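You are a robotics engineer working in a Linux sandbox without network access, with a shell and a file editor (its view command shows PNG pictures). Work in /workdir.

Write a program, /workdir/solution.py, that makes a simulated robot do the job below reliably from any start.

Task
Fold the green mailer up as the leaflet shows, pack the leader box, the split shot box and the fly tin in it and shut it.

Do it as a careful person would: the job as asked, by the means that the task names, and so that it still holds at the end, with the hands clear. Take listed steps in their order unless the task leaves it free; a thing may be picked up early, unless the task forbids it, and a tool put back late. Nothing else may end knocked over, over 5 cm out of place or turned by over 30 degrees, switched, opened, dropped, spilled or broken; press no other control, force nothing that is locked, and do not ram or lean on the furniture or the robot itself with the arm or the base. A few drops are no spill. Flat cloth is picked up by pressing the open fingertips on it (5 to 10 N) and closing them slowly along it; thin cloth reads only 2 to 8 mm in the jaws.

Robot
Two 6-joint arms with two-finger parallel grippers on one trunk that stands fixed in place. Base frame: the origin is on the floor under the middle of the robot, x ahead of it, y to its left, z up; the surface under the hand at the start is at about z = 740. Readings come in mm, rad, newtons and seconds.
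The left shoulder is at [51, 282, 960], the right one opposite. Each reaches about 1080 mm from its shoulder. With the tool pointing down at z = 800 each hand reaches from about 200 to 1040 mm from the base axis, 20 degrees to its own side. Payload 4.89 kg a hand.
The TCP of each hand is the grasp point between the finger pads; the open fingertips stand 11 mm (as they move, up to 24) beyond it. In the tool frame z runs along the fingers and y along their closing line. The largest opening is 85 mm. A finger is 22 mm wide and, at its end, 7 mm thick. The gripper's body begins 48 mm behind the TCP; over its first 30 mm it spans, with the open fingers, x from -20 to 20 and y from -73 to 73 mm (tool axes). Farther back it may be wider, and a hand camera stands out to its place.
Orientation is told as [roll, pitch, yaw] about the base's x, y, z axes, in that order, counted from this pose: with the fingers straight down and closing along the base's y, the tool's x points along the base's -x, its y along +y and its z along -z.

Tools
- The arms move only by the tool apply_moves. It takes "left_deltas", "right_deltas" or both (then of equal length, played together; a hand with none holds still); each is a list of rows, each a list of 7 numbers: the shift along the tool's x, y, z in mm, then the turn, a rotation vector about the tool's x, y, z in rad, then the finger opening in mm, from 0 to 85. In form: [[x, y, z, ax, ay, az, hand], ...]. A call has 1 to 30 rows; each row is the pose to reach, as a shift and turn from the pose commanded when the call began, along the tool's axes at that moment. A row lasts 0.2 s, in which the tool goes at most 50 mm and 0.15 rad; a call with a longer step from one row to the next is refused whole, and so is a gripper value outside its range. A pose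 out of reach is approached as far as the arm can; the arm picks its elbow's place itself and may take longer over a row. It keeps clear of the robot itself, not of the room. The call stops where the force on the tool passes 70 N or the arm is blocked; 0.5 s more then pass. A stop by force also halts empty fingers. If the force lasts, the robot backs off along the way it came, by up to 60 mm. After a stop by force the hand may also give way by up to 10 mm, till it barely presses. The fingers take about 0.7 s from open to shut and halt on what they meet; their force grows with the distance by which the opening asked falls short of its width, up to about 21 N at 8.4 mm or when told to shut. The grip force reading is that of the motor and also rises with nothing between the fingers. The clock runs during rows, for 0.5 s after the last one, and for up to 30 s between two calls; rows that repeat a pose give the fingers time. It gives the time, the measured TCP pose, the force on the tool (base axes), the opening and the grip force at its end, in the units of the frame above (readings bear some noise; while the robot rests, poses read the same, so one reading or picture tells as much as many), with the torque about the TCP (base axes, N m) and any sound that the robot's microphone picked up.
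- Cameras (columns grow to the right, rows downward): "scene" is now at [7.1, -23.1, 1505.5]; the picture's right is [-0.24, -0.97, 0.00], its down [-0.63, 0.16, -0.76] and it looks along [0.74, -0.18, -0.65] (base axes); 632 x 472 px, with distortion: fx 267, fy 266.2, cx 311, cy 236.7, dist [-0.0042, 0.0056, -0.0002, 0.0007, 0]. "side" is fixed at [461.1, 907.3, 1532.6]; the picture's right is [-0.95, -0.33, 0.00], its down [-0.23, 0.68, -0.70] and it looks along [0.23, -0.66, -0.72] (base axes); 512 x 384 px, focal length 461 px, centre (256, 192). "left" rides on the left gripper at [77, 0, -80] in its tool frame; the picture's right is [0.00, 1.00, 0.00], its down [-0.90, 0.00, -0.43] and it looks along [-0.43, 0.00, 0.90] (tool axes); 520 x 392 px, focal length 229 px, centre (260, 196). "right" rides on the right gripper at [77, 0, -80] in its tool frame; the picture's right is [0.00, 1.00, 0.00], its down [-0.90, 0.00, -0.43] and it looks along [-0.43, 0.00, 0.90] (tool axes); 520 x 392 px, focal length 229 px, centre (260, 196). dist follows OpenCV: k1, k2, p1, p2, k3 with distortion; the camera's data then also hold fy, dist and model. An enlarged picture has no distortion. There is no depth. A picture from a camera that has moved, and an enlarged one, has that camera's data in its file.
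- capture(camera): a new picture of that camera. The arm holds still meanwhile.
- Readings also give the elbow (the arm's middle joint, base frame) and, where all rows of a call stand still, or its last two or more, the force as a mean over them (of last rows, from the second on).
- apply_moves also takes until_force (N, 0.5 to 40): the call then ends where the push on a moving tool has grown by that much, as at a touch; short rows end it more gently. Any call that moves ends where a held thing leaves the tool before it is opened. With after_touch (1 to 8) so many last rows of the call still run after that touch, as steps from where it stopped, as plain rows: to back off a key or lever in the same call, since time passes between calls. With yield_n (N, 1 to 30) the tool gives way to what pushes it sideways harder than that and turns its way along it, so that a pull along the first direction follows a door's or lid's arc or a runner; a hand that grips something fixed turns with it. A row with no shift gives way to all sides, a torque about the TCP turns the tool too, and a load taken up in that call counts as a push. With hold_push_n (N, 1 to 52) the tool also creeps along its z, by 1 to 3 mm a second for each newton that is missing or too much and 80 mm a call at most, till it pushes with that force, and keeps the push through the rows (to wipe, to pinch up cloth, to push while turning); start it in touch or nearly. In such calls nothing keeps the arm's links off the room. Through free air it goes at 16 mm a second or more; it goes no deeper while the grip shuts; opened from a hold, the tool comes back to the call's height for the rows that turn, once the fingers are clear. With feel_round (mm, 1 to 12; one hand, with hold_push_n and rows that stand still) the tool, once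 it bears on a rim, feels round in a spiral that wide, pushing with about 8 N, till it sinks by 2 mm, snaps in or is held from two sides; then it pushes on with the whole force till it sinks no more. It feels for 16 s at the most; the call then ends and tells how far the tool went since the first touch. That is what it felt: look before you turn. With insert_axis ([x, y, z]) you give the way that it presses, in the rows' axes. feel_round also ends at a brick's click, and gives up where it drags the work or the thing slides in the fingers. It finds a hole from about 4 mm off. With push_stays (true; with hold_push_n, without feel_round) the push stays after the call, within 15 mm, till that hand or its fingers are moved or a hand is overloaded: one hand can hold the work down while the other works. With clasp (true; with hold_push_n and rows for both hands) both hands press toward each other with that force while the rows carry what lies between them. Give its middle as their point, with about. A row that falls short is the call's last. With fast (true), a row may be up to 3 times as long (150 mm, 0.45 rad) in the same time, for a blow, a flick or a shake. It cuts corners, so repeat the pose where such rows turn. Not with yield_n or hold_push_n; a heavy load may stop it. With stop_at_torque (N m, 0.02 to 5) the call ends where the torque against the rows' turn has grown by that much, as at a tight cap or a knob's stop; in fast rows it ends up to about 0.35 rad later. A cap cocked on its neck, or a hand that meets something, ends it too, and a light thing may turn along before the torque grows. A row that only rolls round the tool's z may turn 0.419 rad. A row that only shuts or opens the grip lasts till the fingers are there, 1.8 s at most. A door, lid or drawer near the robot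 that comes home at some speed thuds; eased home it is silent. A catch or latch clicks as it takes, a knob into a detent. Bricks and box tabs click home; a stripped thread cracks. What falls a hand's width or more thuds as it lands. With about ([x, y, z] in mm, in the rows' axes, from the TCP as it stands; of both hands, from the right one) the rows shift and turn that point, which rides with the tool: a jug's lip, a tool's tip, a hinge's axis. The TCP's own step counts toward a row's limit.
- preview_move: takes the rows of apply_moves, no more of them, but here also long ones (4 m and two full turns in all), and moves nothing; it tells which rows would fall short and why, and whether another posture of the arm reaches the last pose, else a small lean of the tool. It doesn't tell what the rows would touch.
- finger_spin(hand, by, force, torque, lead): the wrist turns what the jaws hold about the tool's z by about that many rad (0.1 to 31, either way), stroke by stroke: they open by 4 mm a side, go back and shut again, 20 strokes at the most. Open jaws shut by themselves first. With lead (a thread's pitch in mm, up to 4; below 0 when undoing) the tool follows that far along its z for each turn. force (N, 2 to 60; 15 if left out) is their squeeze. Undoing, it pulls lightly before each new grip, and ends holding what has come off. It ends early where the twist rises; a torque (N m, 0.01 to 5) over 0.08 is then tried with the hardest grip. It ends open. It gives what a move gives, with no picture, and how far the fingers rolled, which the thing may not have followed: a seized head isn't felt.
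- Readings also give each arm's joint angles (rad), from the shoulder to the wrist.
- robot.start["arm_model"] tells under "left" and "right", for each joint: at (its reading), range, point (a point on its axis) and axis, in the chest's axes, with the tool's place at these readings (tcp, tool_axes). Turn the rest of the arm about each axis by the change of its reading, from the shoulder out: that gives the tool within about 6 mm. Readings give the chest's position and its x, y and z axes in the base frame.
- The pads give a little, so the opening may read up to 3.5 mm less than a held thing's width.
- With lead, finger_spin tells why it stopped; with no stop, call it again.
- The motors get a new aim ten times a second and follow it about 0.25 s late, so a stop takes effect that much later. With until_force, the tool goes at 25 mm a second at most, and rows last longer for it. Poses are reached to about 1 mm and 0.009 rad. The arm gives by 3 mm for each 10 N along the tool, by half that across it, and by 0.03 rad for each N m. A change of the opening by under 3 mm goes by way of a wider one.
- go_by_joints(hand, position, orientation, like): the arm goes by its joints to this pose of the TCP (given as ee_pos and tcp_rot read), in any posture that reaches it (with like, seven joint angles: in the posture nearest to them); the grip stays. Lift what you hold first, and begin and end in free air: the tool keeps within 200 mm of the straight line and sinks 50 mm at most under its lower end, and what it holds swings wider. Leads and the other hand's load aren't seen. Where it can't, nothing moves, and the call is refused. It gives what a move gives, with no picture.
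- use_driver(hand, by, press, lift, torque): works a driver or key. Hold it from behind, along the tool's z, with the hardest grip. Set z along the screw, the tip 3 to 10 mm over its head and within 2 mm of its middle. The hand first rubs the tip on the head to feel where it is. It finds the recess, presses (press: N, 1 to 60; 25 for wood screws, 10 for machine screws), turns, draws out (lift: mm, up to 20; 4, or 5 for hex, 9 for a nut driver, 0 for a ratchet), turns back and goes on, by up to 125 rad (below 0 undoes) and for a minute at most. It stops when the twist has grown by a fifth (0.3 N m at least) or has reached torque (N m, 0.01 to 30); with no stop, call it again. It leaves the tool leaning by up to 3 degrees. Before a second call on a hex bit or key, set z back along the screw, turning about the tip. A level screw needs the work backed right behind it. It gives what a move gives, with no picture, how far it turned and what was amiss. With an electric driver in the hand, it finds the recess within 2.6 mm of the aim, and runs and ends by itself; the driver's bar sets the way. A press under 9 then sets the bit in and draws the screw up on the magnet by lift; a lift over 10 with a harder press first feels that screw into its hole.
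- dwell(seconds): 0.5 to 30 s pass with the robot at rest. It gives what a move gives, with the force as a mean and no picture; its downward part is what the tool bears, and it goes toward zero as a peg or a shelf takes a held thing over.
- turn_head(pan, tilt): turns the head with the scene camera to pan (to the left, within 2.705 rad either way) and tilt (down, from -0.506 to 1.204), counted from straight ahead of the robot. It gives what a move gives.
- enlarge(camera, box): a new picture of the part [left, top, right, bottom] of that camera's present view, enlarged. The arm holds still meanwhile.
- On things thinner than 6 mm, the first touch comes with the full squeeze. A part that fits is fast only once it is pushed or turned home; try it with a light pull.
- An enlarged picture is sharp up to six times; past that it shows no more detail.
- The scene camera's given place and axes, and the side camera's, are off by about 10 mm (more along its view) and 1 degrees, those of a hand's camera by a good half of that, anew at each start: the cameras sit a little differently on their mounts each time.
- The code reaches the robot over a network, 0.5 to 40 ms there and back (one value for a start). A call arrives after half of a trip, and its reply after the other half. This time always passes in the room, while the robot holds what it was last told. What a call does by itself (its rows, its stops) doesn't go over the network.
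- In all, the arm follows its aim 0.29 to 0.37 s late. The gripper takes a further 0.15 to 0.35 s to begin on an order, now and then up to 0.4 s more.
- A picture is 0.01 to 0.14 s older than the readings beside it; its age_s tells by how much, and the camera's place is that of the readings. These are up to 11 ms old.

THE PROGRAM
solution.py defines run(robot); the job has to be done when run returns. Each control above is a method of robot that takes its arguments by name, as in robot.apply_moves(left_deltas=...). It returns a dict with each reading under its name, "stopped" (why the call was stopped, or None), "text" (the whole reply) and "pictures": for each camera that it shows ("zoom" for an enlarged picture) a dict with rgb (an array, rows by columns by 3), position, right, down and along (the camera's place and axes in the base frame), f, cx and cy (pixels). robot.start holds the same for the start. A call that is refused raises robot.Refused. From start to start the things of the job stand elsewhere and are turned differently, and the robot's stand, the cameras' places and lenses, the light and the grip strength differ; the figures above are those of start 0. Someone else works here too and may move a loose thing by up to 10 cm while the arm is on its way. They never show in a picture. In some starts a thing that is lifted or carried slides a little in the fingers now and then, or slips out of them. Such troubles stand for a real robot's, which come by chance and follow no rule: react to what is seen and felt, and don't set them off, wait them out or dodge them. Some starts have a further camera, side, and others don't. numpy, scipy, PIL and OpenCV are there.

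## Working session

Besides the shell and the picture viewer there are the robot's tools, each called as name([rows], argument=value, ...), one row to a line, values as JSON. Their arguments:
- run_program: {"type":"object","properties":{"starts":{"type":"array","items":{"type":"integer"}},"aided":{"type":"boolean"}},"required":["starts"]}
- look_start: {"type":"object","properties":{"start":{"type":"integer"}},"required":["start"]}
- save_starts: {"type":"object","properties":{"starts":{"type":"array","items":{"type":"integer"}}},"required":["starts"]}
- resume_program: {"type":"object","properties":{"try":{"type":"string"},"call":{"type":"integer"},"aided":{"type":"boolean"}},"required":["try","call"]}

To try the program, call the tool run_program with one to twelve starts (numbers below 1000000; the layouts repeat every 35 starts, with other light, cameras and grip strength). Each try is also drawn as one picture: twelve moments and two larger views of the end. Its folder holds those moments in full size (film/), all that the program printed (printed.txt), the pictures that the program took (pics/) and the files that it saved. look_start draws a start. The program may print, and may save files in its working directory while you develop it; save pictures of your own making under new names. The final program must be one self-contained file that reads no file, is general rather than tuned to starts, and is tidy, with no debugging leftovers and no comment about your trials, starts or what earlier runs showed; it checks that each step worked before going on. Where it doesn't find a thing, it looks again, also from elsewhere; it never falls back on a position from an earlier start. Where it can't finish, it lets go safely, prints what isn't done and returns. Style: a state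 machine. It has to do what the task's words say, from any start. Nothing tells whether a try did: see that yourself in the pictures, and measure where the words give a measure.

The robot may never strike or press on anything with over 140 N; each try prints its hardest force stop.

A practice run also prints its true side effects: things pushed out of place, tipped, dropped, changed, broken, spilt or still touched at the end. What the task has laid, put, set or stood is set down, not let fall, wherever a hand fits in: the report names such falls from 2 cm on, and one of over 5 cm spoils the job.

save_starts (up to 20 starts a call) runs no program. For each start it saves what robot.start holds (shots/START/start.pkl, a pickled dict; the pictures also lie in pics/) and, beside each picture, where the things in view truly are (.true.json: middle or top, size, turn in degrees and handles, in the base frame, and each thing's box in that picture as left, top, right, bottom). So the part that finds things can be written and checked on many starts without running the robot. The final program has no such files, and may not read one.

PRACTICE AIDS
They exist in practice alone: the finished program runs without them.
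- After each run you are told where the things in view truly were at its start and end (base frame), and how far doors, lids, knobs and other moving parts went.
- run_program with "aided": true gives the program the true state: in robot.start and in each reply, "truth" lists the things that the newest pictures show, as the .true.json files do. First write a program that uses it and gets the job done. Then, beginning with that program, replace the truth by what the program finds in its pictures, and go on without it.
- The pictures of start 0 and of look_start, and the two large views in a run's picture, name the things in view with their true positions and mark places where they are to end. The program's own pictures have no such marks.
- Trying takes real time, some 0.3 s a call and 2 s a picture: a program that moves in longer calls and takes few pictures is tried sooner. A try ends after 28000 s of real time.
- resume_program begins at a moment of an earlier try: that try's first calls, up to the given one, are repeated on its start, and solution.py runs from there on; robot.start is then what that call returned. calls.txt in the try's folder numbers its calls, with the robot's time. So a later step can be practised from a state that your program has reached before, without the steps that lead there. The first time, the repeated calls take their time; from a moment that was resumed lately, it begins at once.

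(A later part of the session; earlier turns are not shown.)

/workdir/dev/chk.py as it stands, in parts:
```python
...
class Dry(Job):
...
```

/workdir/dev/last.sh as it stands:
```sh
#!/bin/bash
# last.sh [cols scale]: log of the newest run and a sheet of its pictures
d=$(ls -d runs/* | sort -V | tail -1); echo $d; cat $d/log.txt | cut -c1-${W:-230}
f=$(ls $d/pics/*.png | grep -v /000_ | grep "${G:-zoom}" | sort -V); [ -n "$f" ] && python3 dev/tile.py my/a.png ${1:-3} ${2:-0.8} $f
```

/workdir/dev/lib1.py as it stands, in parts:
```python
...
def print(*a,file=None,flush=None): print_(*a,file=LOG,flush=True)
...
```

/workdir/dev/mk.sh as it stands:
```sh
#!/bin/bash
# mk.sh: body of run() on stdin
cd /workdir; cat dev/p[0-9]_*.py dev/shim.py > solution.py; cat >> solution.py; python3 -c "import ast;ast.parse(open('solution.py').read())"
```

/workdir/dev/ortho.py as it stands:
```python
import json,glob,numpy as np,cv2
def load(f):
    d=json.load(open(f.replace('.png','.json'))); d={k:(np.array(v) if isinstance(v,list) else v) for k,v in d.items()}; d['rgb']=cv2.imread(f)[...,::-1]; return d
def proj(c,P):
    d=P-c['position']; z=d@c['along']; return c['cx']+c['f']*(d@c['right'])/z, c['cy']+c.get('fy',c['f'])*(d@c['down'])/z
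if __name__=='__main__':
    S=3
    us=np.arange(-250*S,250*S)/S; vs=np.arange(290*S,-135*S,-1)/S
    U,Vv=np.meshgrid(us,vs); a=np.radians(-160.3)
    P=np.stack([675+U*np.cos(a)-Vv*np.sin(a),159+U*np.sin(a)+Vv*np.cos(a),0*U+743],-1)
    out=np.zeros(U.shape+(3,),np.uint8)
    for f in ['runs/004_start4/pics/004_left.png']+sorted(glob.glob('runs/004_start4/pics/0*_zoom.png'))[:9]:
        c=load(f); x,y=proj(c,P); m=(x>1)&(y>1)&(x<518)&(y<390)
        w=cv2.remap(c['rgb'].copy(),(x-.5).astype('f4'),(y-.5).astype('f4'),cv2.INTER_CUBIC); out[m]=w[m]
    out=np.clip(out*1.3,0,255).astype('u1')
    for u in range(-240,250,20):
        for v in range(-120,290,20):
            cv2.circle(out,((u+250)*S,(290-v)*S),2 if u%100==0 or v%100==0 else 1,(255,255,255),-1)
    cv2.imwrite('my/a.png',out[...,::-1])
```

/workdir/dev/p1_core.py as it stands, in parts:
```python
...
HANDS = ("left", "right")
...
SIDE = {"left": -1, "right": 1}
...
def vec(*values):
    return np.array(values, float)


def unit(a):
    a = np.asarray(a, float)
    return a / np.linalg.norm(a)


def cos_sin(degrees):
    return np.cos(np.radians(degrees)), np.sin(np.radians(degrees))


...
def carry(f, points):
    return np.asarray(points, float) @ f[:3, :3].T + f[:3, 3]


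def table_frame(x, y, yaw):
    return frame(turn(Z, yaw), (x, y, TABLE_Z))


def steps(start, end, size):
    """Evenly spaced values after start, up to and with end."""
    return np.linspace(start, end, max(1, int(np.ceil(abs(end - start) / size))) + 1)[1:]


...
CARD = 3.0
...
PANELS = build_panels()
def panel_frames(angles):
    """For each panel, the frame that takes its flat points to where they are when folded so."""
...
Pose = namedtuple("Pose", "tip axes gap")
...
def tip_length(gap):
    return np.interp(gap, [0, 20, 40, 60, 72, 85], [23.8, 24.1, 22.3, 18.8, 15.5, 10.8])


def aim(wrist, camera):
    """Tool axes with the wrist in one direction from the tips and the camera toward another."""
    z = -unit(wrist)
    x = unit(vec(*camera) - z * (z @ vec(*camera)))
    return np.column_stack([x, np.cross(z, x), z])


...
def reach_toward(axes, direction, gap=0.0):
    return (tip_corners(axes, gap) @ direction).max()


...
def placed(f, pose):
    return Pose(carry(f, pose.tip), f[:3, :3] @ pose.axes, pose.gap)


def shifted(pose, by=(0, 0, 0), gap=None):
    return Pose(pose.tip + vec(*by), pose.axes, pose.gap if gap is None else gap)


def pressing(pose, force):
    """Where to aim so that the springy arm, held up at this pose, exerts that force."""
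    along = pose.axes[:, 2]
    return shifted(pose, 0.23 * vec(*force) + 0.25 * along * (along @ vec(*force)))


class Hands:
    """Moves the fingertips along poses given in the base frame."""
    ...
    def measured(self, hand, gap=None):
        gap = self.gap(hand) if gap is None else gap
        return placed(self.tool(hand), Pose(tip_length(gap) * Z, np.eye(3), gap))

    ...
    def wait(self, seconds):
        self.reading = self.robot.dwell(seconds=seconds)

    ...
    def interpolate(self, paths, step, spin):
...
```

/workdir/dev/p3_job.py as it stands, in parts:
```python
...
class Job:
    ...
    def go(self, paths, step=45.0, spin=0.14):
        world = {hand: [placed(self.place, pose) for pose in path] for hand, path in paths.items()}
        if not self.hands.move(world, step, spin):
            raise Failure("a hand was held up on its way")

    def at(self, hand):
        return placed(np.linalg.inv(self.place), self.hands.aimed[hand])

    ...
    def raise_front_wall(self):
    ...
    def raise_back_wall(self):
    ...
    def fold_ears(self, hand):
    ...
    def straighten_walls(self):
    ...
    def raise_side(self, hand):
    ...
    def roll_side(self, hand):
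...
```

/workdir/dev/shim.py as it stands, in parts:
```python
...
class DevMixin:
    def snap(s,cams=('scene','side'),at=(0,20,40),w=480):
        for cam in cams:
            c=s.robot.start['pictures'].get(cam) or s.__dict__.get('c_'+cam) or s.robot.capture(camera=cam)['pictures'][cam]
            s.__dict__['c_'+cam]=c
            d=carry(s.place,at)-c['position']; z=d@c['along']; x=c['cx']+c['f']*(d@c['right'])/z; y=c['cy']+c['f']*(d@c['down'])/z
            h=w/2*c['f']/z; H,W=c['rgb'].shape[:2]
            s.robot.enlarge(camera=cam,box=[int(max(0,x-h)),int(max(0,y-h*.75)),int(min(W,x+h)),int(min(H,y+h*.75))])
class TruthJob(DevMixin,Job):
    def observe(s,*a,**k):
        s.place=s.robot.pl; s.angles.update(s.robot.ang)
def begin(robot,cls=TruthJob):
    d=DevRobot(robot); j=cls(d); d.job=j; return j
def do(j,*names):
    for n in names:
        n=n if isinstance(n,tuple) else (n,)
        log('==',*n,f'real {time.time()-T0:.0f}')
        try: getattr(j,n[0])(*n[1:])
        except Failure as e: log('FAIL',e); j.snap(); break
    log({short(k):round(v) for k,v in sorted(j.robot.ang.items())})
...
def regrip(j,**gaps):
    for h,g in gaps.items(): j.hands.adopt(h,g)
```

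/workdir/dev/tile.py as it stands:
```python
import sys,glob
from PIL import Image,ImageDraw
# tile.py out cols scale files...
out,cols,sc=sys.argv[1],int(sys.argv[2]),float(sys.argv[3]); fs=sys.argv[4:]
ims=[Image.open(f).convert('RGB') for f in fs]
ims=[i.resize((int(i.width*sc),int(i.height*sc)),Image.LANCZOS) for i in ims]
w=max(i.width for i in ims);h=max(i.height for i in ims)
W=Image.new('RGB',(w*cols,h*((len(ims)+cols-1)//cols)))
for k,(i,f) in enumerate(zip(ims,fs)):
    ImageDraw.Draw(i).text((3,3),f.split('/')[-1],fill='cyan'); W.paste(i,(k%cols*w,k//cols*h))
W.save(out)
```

```bash
cd /workdir; cat runs/025_start16/log.txt | cut -c1-220; cat dev/chk.py; ls runs/025_start16 runs/025_start16/pics; ls my
```

```text
== raise_front_wall real 0
 1 t3 L(-24,-133,7.9)g0 R(-10,21,16.1)g70 | M=(701,-79,-95,0)
 2 t5 R(-10,20,7.2)g73 fR(3,-2,33) | 
 3 t7 L(-25,-125,1.1)g0 fL(1,-3,0) fR(-1,-1,30) | 
 4 t8 L(-25,-124,1.0)g0 fL(-2,-17,4) fR(0,3,29) | M=(702,-79,-96,0)
 5 t11 L(-25,-116,28.6)g0 fL(-4,-18,3) fR(1,6,28) | F=26 M=(703,-79,-96,0)
 6 t13 L(-25,-94,54.1)g0 fL(-2,-10,8) fR(0,5,29) | F=58 M=(703,-79,-95,0)
 7 t14 L(-23,-137,27.7)g0 fR(2,5,28) | F=25
 8 t20 L(-24,-18,28.2)g0 fL(-3,-5,10) fR(1,4,28) | F=142 lfe=-13 rfe=-13
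 9 t30 fL(-1,-3,7) fR(2,5,29) | F=144 lfe=-21 rfe=-21
 10 t32 L(-24,-105,71.0)g0 fR(2,5,29) | F=85 lfe=-8 rfe=-8
 11 t33 R(-9,19,11.9)g70 | M=(702,-79,-95,0) stopped in row 3 (right hand): HELD
 12 t34 R(-9,22,16.6)g70 | 
== raise_back_wall real 59
 13 t38 L(-219,-50,130.5)g0 R(162,78,108.8)g0 | 
 14 t40 L(-2,12,17.4)g70 R(160,79,8.4)g0 | 
 15 t43 L(-0,14,6.5)g73 fL(-2,-5,26) | 
 16 t44 fL(-4,-5,27) R(153,78,0.7)g0 fR(12,1,-0) | 
 17 t47 fL(-5,-4,27) R(147,79,23.8)g0 fR(8,2,2) | M=(703,-79,-95,0) rbe=29
 18 t49 fL(-4,-4,26) R(130,78,41.5)g0 fR(4,-1,5) | rbe=60
 19 t51 fL(-4,-4,28) R(166,78,24.1)g0 | rbe=26
 20 t55 fL(-3,-6,26) R(154,78,44.2)g0 | rbe=40
 21 t58 fL(-3,-6,26) R(141,84,49.5)g20 | 
 22 t60 fL(-2,-6,26) R(109,73,19.2)g16 | rbe=41
 23 t62 fL(-4,-3,26) R(110,72,18.9)g3 fR(2,-1,0) | rbe=48
 24 t66 fL(-3,-3,26) R(119,53,21.3)g3 fR(7,4,-8) | B=85 M=(704,-79,-95,0) low=1 rbe=8
 25 t67 L(-0,15,14.3)g70 | B=82 M=(702,-77,-94,2) stopped in row 3 (left hand): HELD
 26 t68 L(-1,15,15.3)g70 | 
 27 t70 L(-242,-44,129.6)g70 | 
 28 t74 R(116,39,24.0)g4 fR(1,3,11) | B=144 M=(702,-76,-96,3) rbe=-20 row=1
 29 t83 fR(2,3,8) | B=147 M=(702,-76,-97,3) rbe=-24 row=2
 30 t88 R(117,50,21.7)g3 | B=86 M=(703,-75,-95,1) rbe=7 row=0
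 31 t90 R(162,50,63.8)g20 | M=(703,-76,-96,0) rbe=5
== fold_ears right real 160
 32 t93 L(-171,-8,13.5)g60 R(158,92,48.5)g0 | lbe=-12 low=0
 33 t94 L(-169,-6,3.4)g62 fL(-2,-8,22) | 
 34 t100 fL(-2,-7,21) R(72,26,22.1)g0 | B=80 rbe=146
 35 t110 fL(-1,-6,22) | B=79
 36 t113 fL(-2,-7,22) R(117,36,25.1)g0 | rbe=87
 37 t116 fL(-0,-6,21) R(113,-85,19.8)g0 | 
 38 t122 fL(-6,0,20) R(73,-25,24.2)g0 | F=73 M=(713,-64,-94,0) liw=1 rfe=149
 39 t131 fL(-7,0,19) | rbe=86
 40 t133 fL(-6,0,20) R(116,-35,24.4)g0 | rfe=89
 41 t135 L(-171,-5,9.4)g60 | M=(712,-65,-94,0) liw=0 stopped in row 2 (left hand): HELD
 42 t136 L(-171,-3,13.0)g60 | 
== fold_ears left real 251
 43 t138 L(-156,95,42.3)g0 R(171,-3,12.4)g60 | 
 44 t140 R(170,-3,3.6)g62 fR(2,-3,23) | 
 45 t146 L(-70,28,24.1)g0 fL(1,-2,2) fR(3,-2,23) | B=77 lbe=149
 46 t156 fR(3,-4,23) | 
 47 t158 L(-118,37,28.9)g0 fR(3,-4,24) | lbe=89
 48 t160 L(-113,-89,16.0)g0 fR(2,-3,23) | 
 49 t166 L(-72,-32,27.9)g0 fR(2,-3,23) | F=76 M=(713,-65,-94,0) lfe=155
 50 t175 fR(2,-3,22) | 
 51 t178 L(-117,-41,30.1)g0 fR(2,-2,23) | F=75 lfe=92
 52 t179 R(169,-3,9.1)g59 |  stopped in row 2 (right hand): HELD
 53 t180 R(170,-3,13.4)g59 | 
== straighten_walls real 341
 54 t181 R(169,-2,3.2)g62 fR(1,-4,23) | 
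 55 t183 L(-43,-90,38.9)g0 fR(1,-2,23) | 
 56 t185 L(-39,-59,48.1)g0 fL(-2,-2,1) fR(0,-2,23) | F=93 M=(714,-65,-94,0)
 57 t189 fR(1,-4,22) | 
 58 t191 L(-42,-81,44.4)g0 fR(0,-3,23) | F=86
 59 t193 L(-182,23,116.3)g0 fR(1,-2,21) | 
 60 t197 L(-124,50,121.4)g0 fR(1,-2,22) | llw=8
 61 t200 fL(-1,2,-1) fR(2,-3,23) | 
 62 t204 L(-221,-52,130.8)g0 fR(0,-1,22) | llw=2 rfe=88
 63 t205 R(169,-3,9.2)g60 |  stopped in row 2 (right hand): HELD
 64 t206 R(169,-2,13.8)g60 | 
== raise_side right real 388
 65 t210 L(-32,1,14.2)g0 R(250,-20,8.2)g0 | B=87 lid=2
 66 t212 L(-33,2,3.7)g0 fL(-0,-7,28) | 
 67 t213 fL(-0,-7,28) R(240,-20,1.7)g0 fR(5,0,0) | 
 68 t214 fL(-1,-6,27) R(240,-20,2.4)g0 fR(11,-1,-0) | 
 69 t217 fL(-3,-6,26) R(233,-20,30.2)g0 fR(9,-1,3) | riw=14 rwt=13
 70 t220 fL(-3,-5,27) R(201,-20,59.0)g0 fR(4,2,5) | riw=59 rwt=10
 71 t221 fL(-2,-6,27) R(253,-23,28.0)g0 | lid=1 riw=25 rwt=0
 72 t225 fL(-3,-5,28) R(246,1,49.4)g30 | 
 73 t226 fL(-1,-6,26) R(201,-0,20.8)g30 | 
 74 t228 fL(-2,-6,26) R(193,-1,29.6)g3 fR(-3,-2,-1) | riw=38 row=2 rwt=4
 75 t232 fL(-1,-4,26) R(94,-1,106.7)g3 fR(6,-1,0) | M=(715,-65,-94,0) rbe=90 rfe=90 riw=7 row=90 rwt=-2
 76 t234 fL(-3,-5,27) fR(6,-0,1) | 
 77 t236 fL(-3,-5,28) R(156,-0,87.5)g3 fR(-1,3,-0) | rbe=87 rfe=89 riw=23 row=48 rwt=0
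 78 t238 fL(-2,-5,26) R(168,-0,125.4)g30 | 
== roll_side right real 461
 79 t240 fL(-3,-5,28) R(235,-0,57.8)g60 | 
 80 t244 fL(-3,-4,28) R(83,0,69.4)g61 fR(7,-1,3) | B=86 F=85 rbe=92 rfe=91 riw=52 row=90 rwt=12
 81 t247 fL(-3,-3,27) R(80,-1,46.5)g39 fR(3,2,0) | rfe=92 riw=120 rwt=10
 82 t248 fL(0,-3,5) R(81,-0,32.9)g36 | rbe=90 rfe=90 riw=134 rwt=9 stopped in row 3 (right hand): HELD
 83 t249 fL(-2,0,3) R(81,1,30.6)g36 fR(1,-0,3) | M=(716,-65,-94,0) riw=136 rwt=8
 84 t252 fL(-0,-0,3) R(94,1,27.7)g14 | F=86 M=(715,-66,-94,0) lbe=88 riw=126 rwt=47
 85 t254 fL(-1,1,4) R(96,1,27.8)g9 fR(4,-1,3) | M=(716,-65,-94,0) riw=122 rwt=58
 86 t255 fL(-1,1,3) R(96,1,27.6)g9 fR(8,-0,16) | riw=121
 87 t256 fL(-1,1,3) R(96,1,27.4)g9 fR(6,-6,29) | riw=120 rwt=59
 88 t257 R(95,1,26.3)g9 fR(9,-8,42) | riw=119 rwt=61
 89 t264 fR(6,-7,39) | riw=114 rwt=66
 90 t265 fL(-1,-1,1) R(94,2,25.7)g9 fR(4,-3,7) | M=(717,-64,-94,0)
 91 t267 fL(0,-0,3) R(94,1,22.3)g30 | M=(717,-65,-94,0) rbe=89 rfe=89 riw=112 row=89 rwt=54
 92 t268 fL(0,-0,2) R(97,2,98.5)g30 | M=(717,-66,-94,0) rbe=87 rfe=88 riw=75 row=52 rwt=36
 93 t269 L(-32,3,12.0)g0 | 
== snap ('scene',) (60, 0, 30) 250 real 533
{'B': 86, 'F': 86, 'lbe': 88, 'lfe': 92, 'liw': 0, 'llw': 2, 'low': 0, 'lwt': 0, 'lid': 1, 'rbe': 87, 'rfe': 88, 'riw': 75, 'rlw': 0, 'row': 52, 'rwt': 36}
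"""dry run of Job stages with a fake robot; reports how near the gripper comes to panels"""
import glob,numpy as np
exec(''.join(open(f).read() for f in sorted(glob.glob('/workdir/dev/p[0-9]_*.py'))))
np.set_printoptions(precision=0,suppress=True)
def body_points(gap):
    g=gap/2; L=tip_length(gap); P=[]
    def line(*pts):
        for a,b in zip(pts,pts[1:]): P.append(np.linspace(a,b,14))
    for x in (0,13): line((x,g+32,51),(x,63+g*.24,L+66),(x,63+g*.24,L+80),(x,40,L+92))
    line((19,g+7,42),(19,13,L+76))
    for h in np.arange(L+70,260,6): P.append(np.array([(37*np.cos(t),40*np.sin(t),h) for t in np.linspace(0,1.57,8)]))
    P=np.vstack(P); P=np.vstack([P*(i,j,-1) for i in(-1,1) for j in(-1,1)])
    box=lambda x,y,h:np.array(np.meshgrid(np.linspace(*x,6),np.linspace(*y,6),-np.linspace(*h,8))).reshape(3,-1).T
    return np.vstack([P,box((65,95),(-21,21),(L+84,L+125)),box((-55,-32),(-18,18),(L+84,L+125))])
def clearance(pose,angles,skip=()):
    out={}; F=panel_frames(angles)
    for part,pts in (('f',finger_points(pose.gap)),('b',body_points(pose.gap))):
        W=pose.tip+pts@pose.axes.T
        if part=='b': out['table/b']=W[:,2].min()
        for n,p in PANELS.items():
            if n in skip and part=='f': continue
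            q=carry(np.linalg.inv(F[n]),W); q=q[abs(q[:,2]-1.5)<25]
            if not len(q): continue
            a=p.outline; d=np.roll(a,-1,0)-a; t=np.clip(((q[:,None,:2]-a)*d).sum(2)/(d*d).sum(1),0,1)
            e=np.linalg.norm(q[:,None,:2]-a-t[...,None]*d,axis=2).min(1)*~within(a,q)
            out[n+'/'+part]=np.hypot(e,np.maximum(abs(q[:,2]-1.5)-1.5,0)).min()
    return out
def hands_apart(a,b):
    from scipy.spatial import cKDTree
    A,B=(p.tip+np.vstack([finger_points(p.gap),body_points(p.gap)])@p.axes.T for p in (a,b))
    return cKDTree(A).query(B)[0].min()
class Dry(Job):
    def __init__(s,angles,lim=7):
        s.place=np.eye(4); s.angles=dict(angles); s.hands=Hands.__new__(Hands); s.hands.aimed={h:s.aside(h) for h in HANDS}; s.hands.wait=lambda t:None; s.skip=('base',); s.n=0; s.lim=lim
    def snap(s,*a,**k): pass
    def observe(s,*a,**k): pass
    def really_at(s,h): return s.at(h)
    def rub_up(s,*a): pass
    def go(s,paths,step=45,spin=.14):
        rows=s.hands.interpolate(paths,8,.14); s.n+=1; worst={}
        for i in range(len(next(iter(rows.values())))):
            for h in rows:
                s.hands.aimed[h]=rows[h][i]
                for k,d in clearance(rows[h][i],s.angles,s.skip).items(): worst[h[0]+':'+k]=min(worst.get(h[0]+':'+k,99),d)
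            worst['hands']=min(worst.get('hands',99),hands_apart(*s.hands.aimed.values())-10)
        w={k:round(d) for k,d in worst.items() if d<s.lim}
        if w: print(' go',s.n,w)
        return True
runs/025_start16:
calls.txt
film
film.png
log.txt
pics
printed.txt
solution.py

runs/025_start16/pics:
000_left.json
000_left.png
000_right.json
000_right.png
000_scene.json
000_scene.png
000_side.json
000_side.png
122_zoom.json
122_zoom.png
a.png
m0.png
m12.png
m24.png
```

View /workdir/runs/025_start16/film.png

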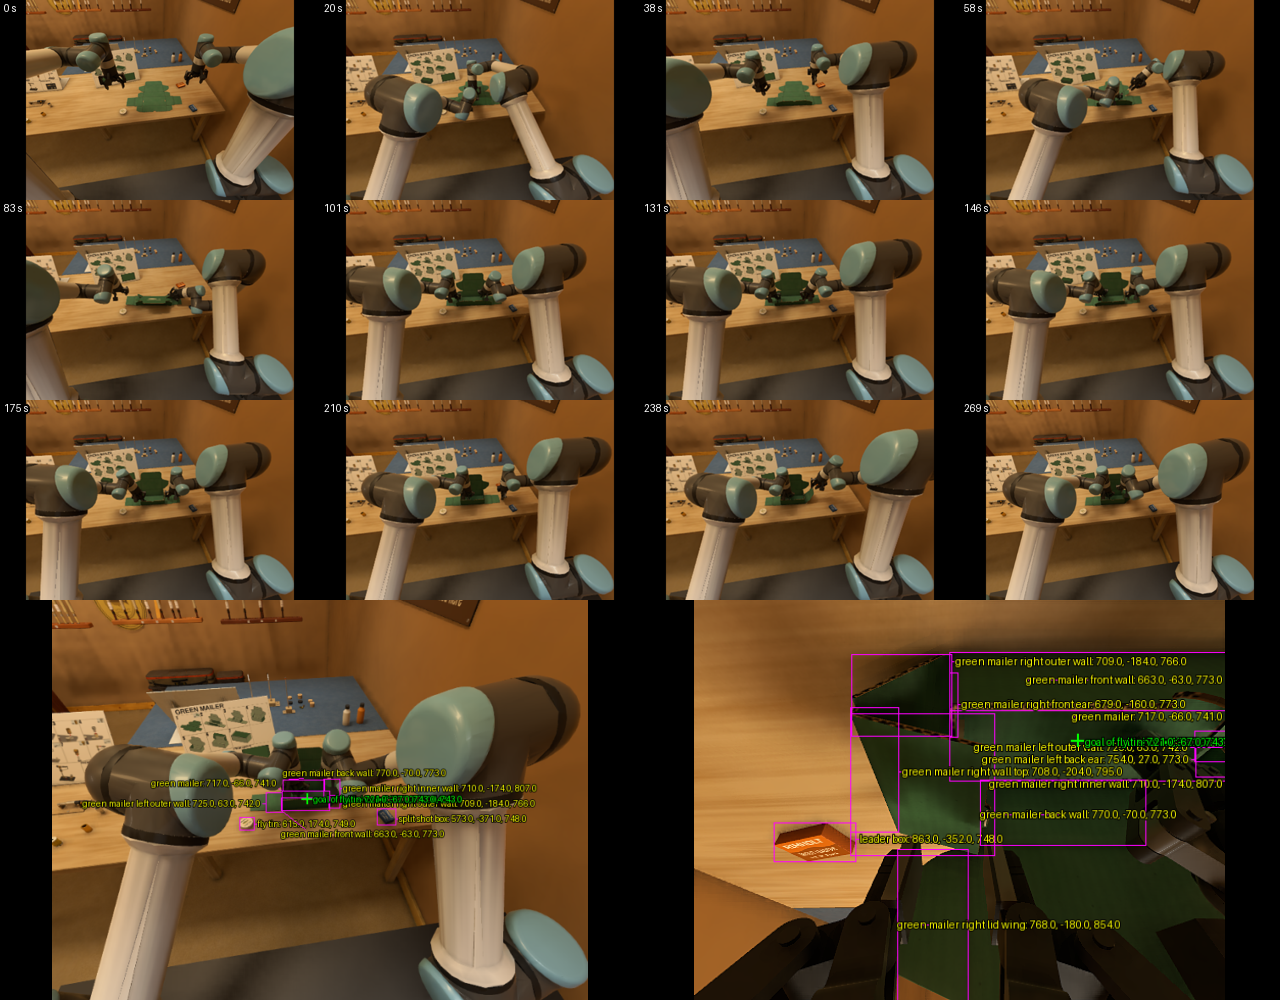

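```bash
cd /workdir; cat >> dev/p3_job.py <<'EOF'

    def crease_top(self, hand):
        s, outer = SIDE[hand], hand + " outer wall"

        def on_top(wall, slope, ahead, force=0.0, off=0.0):
            """The fingers' flat end lies across the crease at the head of the outer wall."""
            c, sin = cos_sin(slope)
            normal, across = vec(s * c, 0, sin), vec(-s * sin, 0, c)
            axes = aim(normal - 0.15 * Y, -across)
            crease = carry(panel_frames({outer: wall})[outer], PANELS[hand + " wall top"].hinge - 10 * Y)
            tip = crease + (CARD / 2 + off + reach_toward(axes, -normal)) * normal + ahead * across
            return pressing(Pose(tip, axes, 0), -force * normal)

        self.go({hand: [shifted(self.at(hand), (s * 70, 0, 10)), shifted(on_top(35, 30, -8), (s * 70, 0, 20))]})
        self.go({hand: [on_top(35, 30, -8, off=15)] + [on_top(a, 30, -8) for a in steps(35, 85, 8)] + [on_top(88, 30, 3)]})
        self.snap(('side',), (95, 0, 60), 200)
        for a0, a1 in ((29, 30), (30, 50), (50, 70), (70, 90), (90, 102)):
            self.go({hand: [on_top(90, a, 3, 18) for a in steps(a0, a1, 5)]})
        self.snap(('side', 'scene'), (95, 0, 60), 200)
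        self.hands.wait(6)
        self.go({hand: [on_top(90, 95, 3, off=5), on_top(90, 80, 0, off=70)]}, step=10)
        self.hands.wait(1)
        self.snap(('side', 'scene'), (95, 0, 60), 200)
EOF
dev/mk.sh <<'EOF'
def run(robot):
    j=begin(robot); j.observe(); regrip(j,left=0,right=30)
    do(j,('crease_top','right'))
EOF
```

```text
(no output)
```

resume_program(try="025_start16", call=78, aided=true)

```text
start 16: the program ran to its end; ended at 242 s after 5 calls; force stops 0; side effects: order box is still touched; picture: runs/026_start16/film.png
truly, at the start (base frame, mm): green mailer middle [701.0, -79.0, 741.0], turned -95.0 degrees; leader box middle [863.0, -352.0, 748.0], turned 107.0 degrees; green mailer inside top [705.0, -79.0, 743.0], turned -95.0 degrees; split shot box middle [573.0, -371.0, 748.0], turned -164.0 degrees; fly tin middle [615.0, 174.0, 749.0], turned -50.0 degrees; green mailer right inner wall middle [682.0, -277.0, 741.0], turned to -0.0 degrees (shut 90.0, open 0.0); green mailer right wall top middle [685.0, -243.0, 741.0], turned to -0.0 degrees (shut 90.0, open 0.0); green mailer right outer wall middle [688.0, -208.0, 741.0], turned to -0.0 degrees (shut 90.0, open 0.0); green mailer right front ear middle [608.0, -188.0, 741.0], turned to -0.0 degrees (shut 90.0, open 0.0); green mailer left inner wall middle [720.0, 119.0, 741.0], turned to -0.0 degrees (shut 90.0, open 0.0); green mailer left front ear middle [631.0, 46.0, 741.0], turned to -0.0 degrees (shut 90.0, open 0.0); green mailer left wall top middle [716.0, 85.0, 741.0], turned to -0.0 degrees (shut 90.0, open 0.0); green mailer left outer wall middle [713.0, 51.0, 741.0], turned to -0.0 degrees (shut 90.0, open 0.0); green mailer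 right back ear middle [771.0, -203.0, 741.0], turned to 0.0 degrees (shut 90.0, open 0.0); green mailer left back ear middle [793.0, 31.0, 741.0], turned to 0.0 degrees (shut 90.0, open 0.0); green mailer front wall middle [618.0, -71.0, 741.0], turned to 0.0 degrees (shut 90.0, open 0.0)
truly, at the end (base frame, mm): green mailer middle [715.0, -65.0, 741.0], turned -94.0 degrees; leader box middle [863.0, -352.0, 748.0], turned 107.0 degrees; green mailer inside top [719.0, -65.0, 743.0], turned -94.0 degrees; split shot box middle [573.0, -371.0, 748.0], turned -164.0 degrees; fly tin middle [615.0, 174.0, 749.0], turned -50.0 degrees; green mailer back wall middle [768.0, -69.0, 773.0], turned to 86.6 degrees (shut 90.0, open 0.0); green mailer front wall middle [661.0, -61.0, 773.0], turned to 85.5 degrees (shut 90.0, open 0.0); green mailer left front ear middle [690.0, 31.0, 773.0], turned to 92.0 degrees (shut 90.0, open 0.0); green mailer left back ear middle [752.0, 28.0, 773.0], turned to 88.6 degrees (shut 90.0, open 0.0); green mailer right inner wall middle [704.0, -221.0, 821.0], turned to 22.7 degrees (shut 90.0, open 0.0); green mailer left outer wall middle [724.0, 65.0, 742.0], turned to 0.1 degrees (shut 90.0, open 0.0); green mailer right wall top middle [705.0, -208.0, 790.0], turned to 0.2 degrees (shut 90.0, open 0.0); green mailer lid middle [772.0, -69.0, 854.0], turned to 1.4 degrees (shut 90.0, open 0.0); green mailer left lid wing middle [779.0, 41.0, 854.0], turned to 1.4 degrees (shut 90.0, open 0.0); green mailer right outer wall middle [707.0, -185.0, 765.0], turned to 47.0 degrees (shut 90.0, open 0.0); green mailer left wall top middle [727.0, 99.0, 742.0], turned to -0.1 degrees (shut 90.0, open 0.0)
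truly, parts that move: green mailer right inner wall turns from 90 (shut) to 0 (open) degrees: -0 at the start, -0 to 58.6 on the way, 22.7 at the end; green mailer right wall top turns from 90 (shut) to 0 (open) degrees: -0 at the start, -1.6 to 13.1 on the way, 0.2 at the end; green mailer right outer wall turns from 90 (shut) to 0 (open) degrees: -0 at the start, -0.1 to 90.4 on the way, 47 at the end; green mailer right front ear turns from 90 (shut) to 0 (open) degrees: -0 at the start, -20.8 to 149.2 on the way, 88.6 at the end; green mailer left inner wall turns from 90 (shut) to 0 (open) degrees: -0 at the start, -0 to 0.6 on the way, 0.1 at the end; green mailer left front ear turns from 90 (shut) to 0 (open) degrees: -0 at the start, -20.8 to 155.3 on the way, 92 at the end; green mailer left wall top turns from 90 (shut) to 0 (open) degrees: -0 at the start, -0.5 to 0.3 on the way, -0.1 at the end; green mailer left outer wall turns from 90 (shut) to 0 (open) degrees: -0 at the start, -0 to 0.6 on the way, 0.1 at the end
```

```bash
cd /workdir; dev/last.sh 3 0.7
```

```text
runs/026_start16
== crease_top right real 449
 1 t242 fL(1,-1,3) R(225,-10,52.8)g0 | B=87 F=86 M=(715,-65,-94,0) lbe=89 lfe=92 lid=1 llw=1 riw=23 row=47 the right forearm leant on something, up to 25 N stopped in row 14 (right hand): the arm was blocked
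FAIL a hand was held up on its way
{'B': 87, 'F': 86, 'lbe': 89, 'lfe': 92, 'llw': 1, 'low': 0, 'lwt': 0, 'lid': 1, 'riw': 23, 'rlw': 0, 'row': 47, 'rwt': 0}
```

```bash
cd /workdir; ls runs/026_start16/film runs/026_start16/pics; python3 - <<'EOF'
import pickle
s=pickle.load(open('shots/16/start.pkl','rb'))
import pprint; pprint.pprint(s['arm_model']); print([k for k in s]); print(s['pictures'].keys())
EOF
```

```text
runs/026_start16/film:
00_0s.png
01_20s.png
02_38s.png
03_58s.png
04_74s.png
05_101s.png
06_116s.png
07_146s.png
08_166s.png
09_197s.png
10_225s.png
11_242s.png

runs/026_start16/pics:
107_scene.json
107_scene.png
108_zoom.json
108_zoom.png
109_side.json
109_side.png
110_zoom.json
110_zoom.png
{'left': {'at': [0.20839, 0.27419, 0.0, 1.61076, 1.88478, 1.57027, 0.20822],
          'axis': [[0.0, 0.0, -1.0],
                   [0.2069, 0.9784, 0.0],
                   [0.0, 0.0, 0.0],
                   [0.2069, 0.9784, 0.0],
                   [-0.2069, -0.9784, 0.0],
                   [0.9784, -0.2069, 0.0],
                   [0.0001, 0.0005, 1.0]],
          'point': [[60.0, 420.0, 0.0],
                    [31.4, 285.0, 0.0],
                    [31.4, 285.0, 0.0],
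                    [171.1, 389.3, 409.1],
                    [535.9, 312.2, 288.0],
                    [509.6, 187.9, 288.0],
                    [607.4, 167.2, 188.0]],
          'range': [[-2.96706, 2.96706],
                    [-1.65806, 1.95477],
                    [0.0, 0.0],
                    [0.03491, 2.86234],
                    [-1.15192, 4.76475],
                    [-2.96706, 2.96706],
                    [-3.05433, 3.05433]],
          'slides': [False, False, False, False, False, False, False],
          'tcp': [607.4, 167.1, 46.0],
          'tool_axes': [[-1.0, 0.0002, 0.0001],
                        [0.0002, 1.0, -0.0005],
                        [-0.0001, -0.0005, -1.0]]},
 'right': {'at': [-0.11083, 0.2138, 0.0, 1.77867, 1.99264, 1.57097, -0.11065],
           'axis': [[0.0, 0.0, 1.0],
                    [0.1106, 0.9939, 0.0],
                    [0.0, 0.0, 0.0],
                    [0.1106, 0.9939, 0.0],
                    [-0.1106, -0.9939, 0.0],
                    [-0.9939, 0.1106, 0.0],
                    [0.0, -0.0002, -1.0]],
           'point': [[60.0, -420.0, 0.0],
                     [75.3, -282.8, 0.0],
                     [75.3, -282.8, 0.0],
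                     [150.4, -423.0, 415.3],
                     [505.9, -462.6, 254.8],
                     [519.9, -336.4, 254.8],
                     [619.3, -347.4, 154.8]],
           'range': [[-2.96706, 2.96706],
                     [-1.65806, 1.95477],
                     [0.0, 0.0],
                     [0.03491, 2.86234],
                     [-1.15192, 4.76475],
                     [-2.96706, 2.96706],
                     [-3.05433, 3.05433]],
           'slides': [False, False, False, False, False, False, False],
           'tcp': [619.3, -347.5, 12.8],
           'tool_axes': [[-1.0, 0.0002, 0.0],
                         [0.0002, 1.0, -0.0002],
                         [0.0, -0.0002, -1.0]]}}
['stopped', 'text', 'time', 'left_ee_pos', 'left_tcp_rot', 'left_ft_force', 'left_ft_torque', 'left_finger_gap', 'left_gripper_force', 'left_joint angles', 'left_elbow', 'right_ee_pos', 'right_tcp_rot', 'right_ft_force', 'right_ft_torque', 'right_finger_gap', 'right_gripper_force', 'right_joint angles', 'right_elbow', 'chest position', 'chest axes', 'head pan, tilt', 'pictures', 'arm_model']
dict_keys(['scene', 'right', 'left', 'side'])
```

View /workdir/my/a.png

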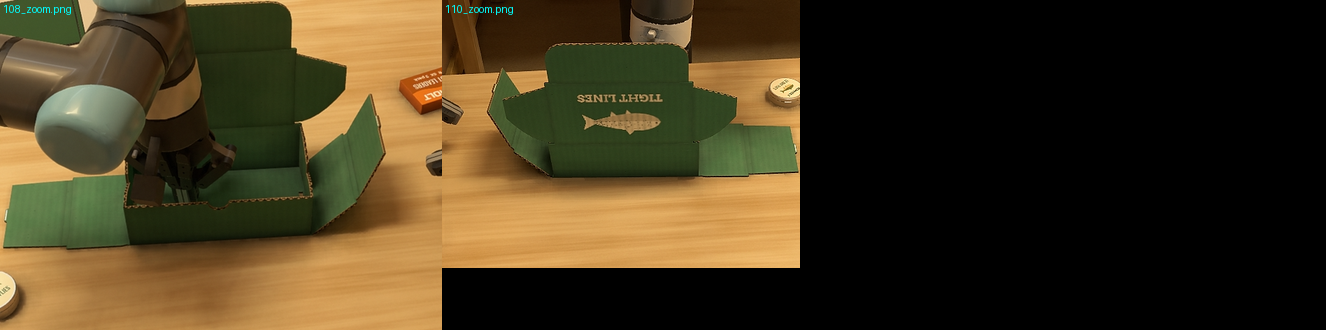

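```bash
cd /workdir; cat >> dev/chk.py <<'EOF'
def arm_points(hand,pose):
    """world pose -> wrist3 centre, wrist2 centre, forearm end, elbow, shoulder; reach margin"""
    s=SIDE[hand]; z=pose.axes[:,2]; W=pose.tip-(tip_length(pose.gap)+242)*z; S=vec(60,-s*420,960)
    d=(W-S)[:2]; a=np.arctan2(d[1],d[0])-s*np.arcsin(127/np.linalg.norm(d)); fwd=vec(np.cos(a),np.sin(a),0); left=np.cross(Z,fwd)
    a5=unit(np.cross(z,left)); V=W-100*a5; E=V-s*127*left
    r=np.linalg.norm(E-S); e=(E-S)/r; x=(425**2-392**2+r*r)/(2*r); h=np.sqrt(max(0,425**2-x*x)); K=S+x*e+h*np.cross(e,left)
    roll=np.degrees(np.arctan2(-pose.axes[:,0]@np.cross(z,a5),-pose.axes[:,0]@a5))
    return dict(W=W,V=V,E=E,K=K,S=S,margin=817-r,roll=roll,sing=np.degrees(np.arccos(abs(z@left))),a5=a5,left=left)
def arm_caps(hand,pose):
    A=arm_points(hand,pose); z=pose.axes[:,2]; s=SIDE[hand]
    segs=[(A['W']-50*z,A['W']+100*z),(A['V']-50*A['a5'],A['W']),(A['E']-s*50*A['left'],A['V']),(A['E'],A['K'])]
    return np.vstack([np.linspace(a,b,12) for a,b in segs]),A
_go=Dry.go
def go2(s,paths,step=45,spin=.14):
    rows=s.hands.interpolate(paths,15,.14); cur=dict(s.hands.aimed); w={}; P=getattr(s,'world',table_frame(700,-60,-90))
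    for i in range(len(next(iter(rows.values())))):
        cur.update({h:rows[h][i] for h in rows}); C={h:arm_caps(h,placed(P,cur[h])) for h in HANDS}
        for h in rows:
            pts,A=C[h]
            for k,v,lim in (('armz',pts[:,2].min()-740-45,25),('reach',A['margin'],15),('roll',175-abs(A['roll']),10),('sing',A['sing'],20)):
                if v<lim: w[h[0]+':'+k]=min(w.get(h[0]+':'+k,999),round(v))
        d=np.linalg.norm(C['left'][0][:,None]-C['right'][0],axis=2).min()-90
        if d<25: w['arms']=min(w.get('arms',999),round(d))
    _go(s,paths,step,spin)
    if w: print(' go',s.n,'ARM',w)
Dry.go=go2
EOF
python3 - <<'EOF'
exec(open('/workdir/dev/chk.py').read())
import pickle
st=pickle.load(open('/workdir/shots/16/start.pkl','rb'))
class R: start=st
H=Hands(R)
for h in HANDS: print({k:v for k,v in arm_points(h,H.measured(h)).items()}, st[h+'_elbow'])
A={'front wall':86,'back wall':87,**{f'{h} {e} ear':90 for h in HANDS for e in('front','back')},'right outer wall':48,'right inner wall':23}
d=Dry(A,lim=-1); d.world=table_frame(715,-65,-94); d.raise_side('right'); print('crease'); d.crease_top('right'); print('roll'); d.roll_side('right')
EOF
```

```text
{'W': array([ 607.,  167., 1248.]), 'V': array([ 510.,  189., 1248.]), 'E': array([ 538.,  313., 1248.]), 'K': array([ 174.,  394., 1369.]), 'S': array([ 60., 420., 960.]), 'margin': np.float64(249.04933369638286), 'roll': np.float64(-12.648146295704024), 'sing': np.float64(90.0), 'a5': array([ 1., -0.,  0.]), 'left': array([ 0.,  1., -0.])} [170.9, 389.4, 1368.3]
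{'W': array([ 619., -348., 1215.]), 'V': array([ 520., -338., 1215.]), 'E': array([ 507., -464., 1215.]), 'K': array([ 151., -429., 1375.]), 'S': array([  60., -420.,  960.]), 'margin': np.float64(300.45990554076695), 'roll': np.float64(-5.639333557249937), 'sing': np.float64(90.0), 'a5': array([ 1., -0.,  0.]), 'left': array([ 0.,  1., -0.])} [149.1, -422.9, 1374.2]
crease
 go 15 ARM {'arms': 14}
roll
 go 19 {'hands': -5}
 go 20 {'hands': -5}
 go 21 {'hands': -2}
```

```bash
cd /workdir; python3 - <<'EOF'
exec(open('/workdir/dev/chk.py').read())
P=table_frame(715,-65,-94)
c,s=cos_sin(30); ax=aim(vec(c,-.15,s),(s,0,-c))
print(arm_points('right',placed(P,Pose(vec(225,-10,52.8),ax,0))))
EOF
cat dev/lay.py | head -20; cat runs/026_start16/calls.txt | tail -8
```

```text
{'W': array([ 634., -513.,  924.]), 'V': array([ 544., -477.,  948.]), 'E': array([ 497., -595.,  948.]), 'K': array([ 313., -521., 1286.]), 'S': array([  60., -420.,  960.]), 'margin': np.float64(346.40429369976044), 'roll': np.float64(-110.75481691243026), 'sing': np.float64(30.599738717912743), 'a5': array([ 1., -0., -0.]), 'left': array([ 0.,  1., -0.])}
import pickle,numpy as np,cv2,sys
sys.path.insert(0,'dev')
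from ortho import proj
S=5
xs=np.arange(1300,300,-S); ys=np.arange(750,-800,-S)
Xg,Yg=np.meshgrid(xs,ys,indexing='ij'); P=np.stack([Xg,Yg,0*Xg+740],-1).astype(float)
T=[]
for s in range(35):
    d=pickle.load(open(f'shots/{s}/start.pkl','rb')); c=d['pictures']['scene']
    x,y=proj(c,P); w=cv2.remap(c['rgb'],(x-.5).astype('f4'),(y-.5).astype('f4'),cv2.INTER_LINEAR)
    for a in range(400,1300,100):
        for b in range(-700,800,100): cv2.circle(w,((750-b)//S,(1300-a)//S),2 if b==0 and a%500==0 else 0,(0,0,255),-1)
    cv2.putText(w,str(s),(3,15),0,.5,(0,255,255)); T.append(w)
    print(s,c['rgb'].shape[:2],round(c['f']),c['position'].round(),d['head pan, tilt'],d['left_ee_pos'],d['right_ee_pos'],d['left_tcp_rot'],round(d['pictures']['left']['f']),d['chest position'][2]) if s%4==0 else 0
T.append(0*T[0])
cv2.imwrite('my/a.png',np.vstack([np.hstack(T[i:i+6]) for i in range(0,36,6)])[...,::-1])
76 234.5 s dwell
77 236.2 s apply_moves
78 238.0 s apply_moves
79 241.6 s apply_moves
80 241.6 s capture
81 241.7 s enlarge
82 241.7 s capture
83 241.7 s enlarge
```

View /workdir/runs/026_start16/pics/107_scene.png

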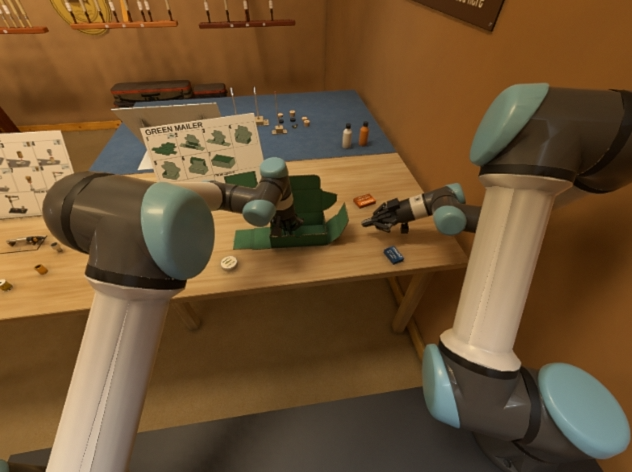

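View /workdir/runs/026_start16/pics/109_side.png

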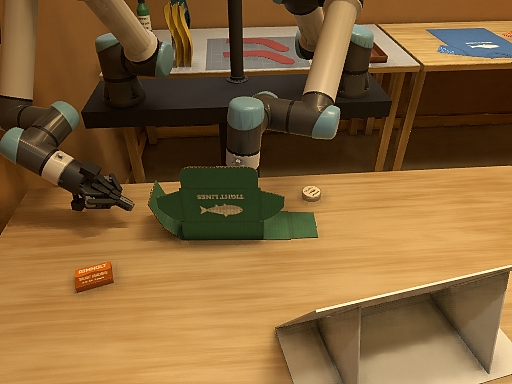

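```bash
cd /workdir; python3 - <<'EOF'
import re
s=open('dev/chk.py').read()
s=s.replace("(('armz',","(('wall',pts[:,1].min()+560,10),('armz',")
open('dev/chk.py','w').write(s)
s=open('dev/p3_job.py').read()
a=s.index("        self.go({hand: [shifted(self.at(hand), (s * 70, 0, 10))"); b=s.index("            self.go({hand: [on_top(90, a, 3, 18)")
s=s[:a]+'''        self.go({hand: [shifted(self.at(hand), (s * 40, 0, 10)), on_top(35, 48, -8, off=50)]})
        self.go({hand: [on_top(35, 48, -8, off=15)] + [on_top(a, 48, -8) for a in steps(35, 85, 8)] + [on_top(88, 40, 3)]})
        self.snap(('side',), (95, 0, 60), 200)
        for a0, a1 in ((34, 35), (35, 50), (50, 70), (70, 90), (90, 102)):
'''+s[b:]
open('dev/p3_job.py','w').write(s)
exec(open('/workdir/dev/chk.py').read())
A={'front wall':86,'back wall':87,**{f'{h} {e} ear':90 for h in HANDS for e in('front','back')},'right outer wall':48,'right inner wall':23}
d=Dry({},lim=-1); d.world=table_frame(715,-65,-94); d.raise_front_wall(); print('back'); d.raise_back_wall(); d.angles=A; print('ears'); d.fold_ears('right'); d.fold_ears('left');  print('str'); d.straighten_walls(); print('side'); d.raise_side('right'); print('crease'); d.crease_top('right'); print('roll'); d.roll_side('right')
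EOF
dev/mk.sh <<'EOF'
def run(robot):
    j=begin(robot); j.observe(); regrip(j,left=0,right=30)
    do(j,('crease_top','right'))
EOF
```

```text
back
 go 10 ARM {'r:wall': -1}
 go 11 ARM {'r:wall': 8}
 go 18 ARM {'r:wall': -10}
ears
 go 19 ARM {'r:wall': -26}
 go 21 ARM {'r:wall': -17}
str
side
 go 45 ARM {'r:wall': -57}
 go 46 ARM {'r:wall': -49}
 go 47 ARM {'r:wall': -20}
 go 48 ARM {'r:wall': -11}
crease
 go 51 ARM {'r:wall': -17}
 go 52 ARM {'r:wall': -11}
 go 57 ARM {'arms': 14}
roll
 go 59 ARM {'r:wall': -45}
 go 60 ARM {'r:wall': -36}
 go 61 {'hands': -5}
 go 62 {'hands': -5}
 go 63 {'hands': -2}
```

resume_program(try="025_start16", call=78, aided=true)

```text
start 16: the program ran to its end; ended at 260 s after 17 calls; force stops 0; side effects: order box is still touched; picture: runs/027_start16/film.png
truly, at the start (base frame, mm): green mailer middle [701.0, -79.0, 741.0], turned -95.0 degrees; leader box middle [863.0, -352.0, 748.0], turned 107.0 degrees; green mailer inside top [705.0, -79.0, 743.0], turned -95.0 degrees; split shot box middle [573.0, -371.0, 748.0], turned -164.0 degrees; fly tin middle [615.0, 174.0, 749.0], turned -50.0 degrees; green mailer right inner wall middle [682.0, -277.0, 741.0], turned to -0.0 degrees (shut 90.0, open 0.0); green mailer right wall top middle [685.0, -243.0, 741.0], turned to -0.0 degrees (shut 90.0, open 0.0); green mailer right outer wall middle [688.0, -208.0, 741.0], turned to -0.0 degrees (shut 90.0, open 0.0); green mailer right front ear middle [608.0, -188.0, 741.0], turned to -0.0 degrees (shut 90.0, open 0.0); green mailer left inner wall middle [720.0, 119.0, 741.0], turned to -0.0 degrees (shut 90.0, open 0.0); green mailer left front ear middle [631.0, 46.0, 741.0], turned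 to -0.0 degrees (shut 90.0, open 0.0); green mailer left wall top middle [716.0, 85.0, 741.0], turned to -0.0 degrees (shut 90.0, open 0.0); green mailer left outer wall middle [713.0, 51.0, 741.0], turned to -0.0 degrees (shut 90.0, open 0.0); green mailer right back ear middle [771.0, -203.0, 741.0], turned to 0.0 degrees (shut 90.0, open 0.0); green mailer left back ear middle [793.0, 31.0, 741.0], turned to 0.0 degrees (shut 90.0, open 0.0); green mailer front wall middle [618.0, -71.0, 741.0], turned to 0.0 degrees (shut 90.0, open 0.0)
truly, at the end (base frame, mm): green mailer middle [716.0, -65.0, 741.0], turned -94.0 degrees; leader box middle [863.0, -352.0, 748.0], turned 107.0 degrees; green mailer inside top [720.0, -65.0, 743.0], turned -94.0 degrees; split shot box middle [573.0, -371.0, 748.0], turned -164.0 degrees; fly tin middle [615.0, 174.0, 749.0], turned -50.0 degrees; green mailer back wall middle [769.0, -69.0, 773.0], turned to 86.5 degrees (shut 90.0, open 0.0); green mailer front wall middle [661.0, -61.0, 773.0], turned to 84.7 degrees (shut 90.0, open 0.0); green mailer left front ear middle [690.0, 31.0, 773.0], turned to 92.0 degrees (shut 90.0, open 0.0); green mailer left back ear middle [753.0, 28.0, 773.0], turned to 88.5 degrees (shut 90.0, open 0.0); green mailer right inner wall middle [708.0, -182.0, 823.0], turned to 23.1 degrees (shut 90.0, open 0.0); green mailer right lid wing middle [765.0, -179.0, 854.0], turned to 0.0 degrees (shut 90.0, open 0.0); green mailer left outer wall middle [724.0, 65.0, 742.0], turned to 0.1 degrees (shut 90.0, open 0.0); green mailer right wall top middle [706.0, -201.0, 795.0], turned to 50.3 degrees (shut 90.0, open 0.0); green mailer lid middle [773.0, -69.0, 854.0], turned to 1.4 degrees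 (shut 90.0, open 0.0); green mailer right front ear middle [677.0, -158.0, 773.0], turned to 88.6 degrees (shut 90.0, open 0.0); green mailer left lid wing middle [779.0, 41.0, 854.0], turned to 1.4 degrees (shut 90.0, open 0.0)
truly, parts that move: green mailer right inner wall turns from 90 (shut) to 0 (open) degrees: -0 at the start, -0 to 26.7 on the way, 23.1 at the end; green mailer right wall top turns from 90 (shut) to 0 (open) degrees: -0 at the start, -0 to 87.1 on the way, 50.3 at the end; green mailer right outer wall turns from 90 (shut) to 0 (open) degrees: -0 at the start, -0 to 92.1 on the way, 91.4 at the end; green mailer right front ear turns from 90 (shut) to 0 (open) degrees: -0 at the start, -0 to 119.1 on the way, 88.6 at the end; green mailer left inner wall turns from 90 (shut) to 0 (open) degrees: -0 at the start, -0 to -0 on the way, -0 at the end; green mailer left front ear turns from 90 (shut) to 0 (open) degrees: -0 at the start, -0 to 92 on the way, 92 at the end; green mailer left wall top turns from 90 (shut) to 0 (open) degrees: -0 at the start, -0.1 to -0 on the way, -0.1 at the end; green mailer left outer wall turns from 90 (shut) to 0 (open) degrees: -0 at the start, -0 to 0.1 on the way, 0.1 at the end
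```

```bash
cd /workdir; dev/last.sh 3 0.7
```

```text
runs/027_start16
== crease_top right real 2
 1 t241 fL(-2,-4,27) R(191,-10,70.1)g0 | B=87 F=86 M=(715,-65,-94,0) lbe=89 lfe=92 lid=1 rfe=89 riw=23 row=47
 2 t244 fL(-4,-4,28) R(104,-10,66.2)g0 fR(3,-1,-0) | B=86 F=85 rbe=94 rfe=93 riw=24 row=91 rwt=8
 5 t244 fL(-3,-3,27) R(98,-9,65.5)g0 fR(12,-3,7) | rbe=129 rfe=118 riw=27 row=92 rwt=28
 6 t246 fL(-3,-3,26) R(97,-9,65.5)g0 fR(12,-3,10) | rbe=131 rfe=119 riw=26 rwt=44
 7 t247 fL(-2,-3,26) R(96,-9,65.6)g0 fR(9,-4,14) | rbe=129 rfe=117 rwt=68
 8 t248 fL(-2,-3,26) R(96,-8,66.4)g0 fR(4,-2,16) | rbe=120 rfe=108 riw=17 rwt=83
 9 t250 fL(-3,-2,27) R(96,-8,67.3)g0 fR(4,-5,23) | rfe=107 riw=12 rwt=86
 13 t256 fL(-3,-2,26) fR(4,-4,23) | M=(716,-65,-94,0) rbe=118 rfe=104 row=91 rwt=87
 14 t259 fL(-3,-3,26) R(111,-8,135.4)g0 | lbe=88 llw=1 rfe=89 riw=23 rwt=50
 15 t260 fL(-3,-3,27) | 
{'B': 86, 'F': 85, 'lbe': 88, 'lfe': 92, 'llw': 1, 'low': 0, 'lwt': 0, 'lid': 1, 'rbe': 118, 'rfe': 89, 'riw': 23, 'rlw': 0, 'row': 91, 'rwt': 50}
```

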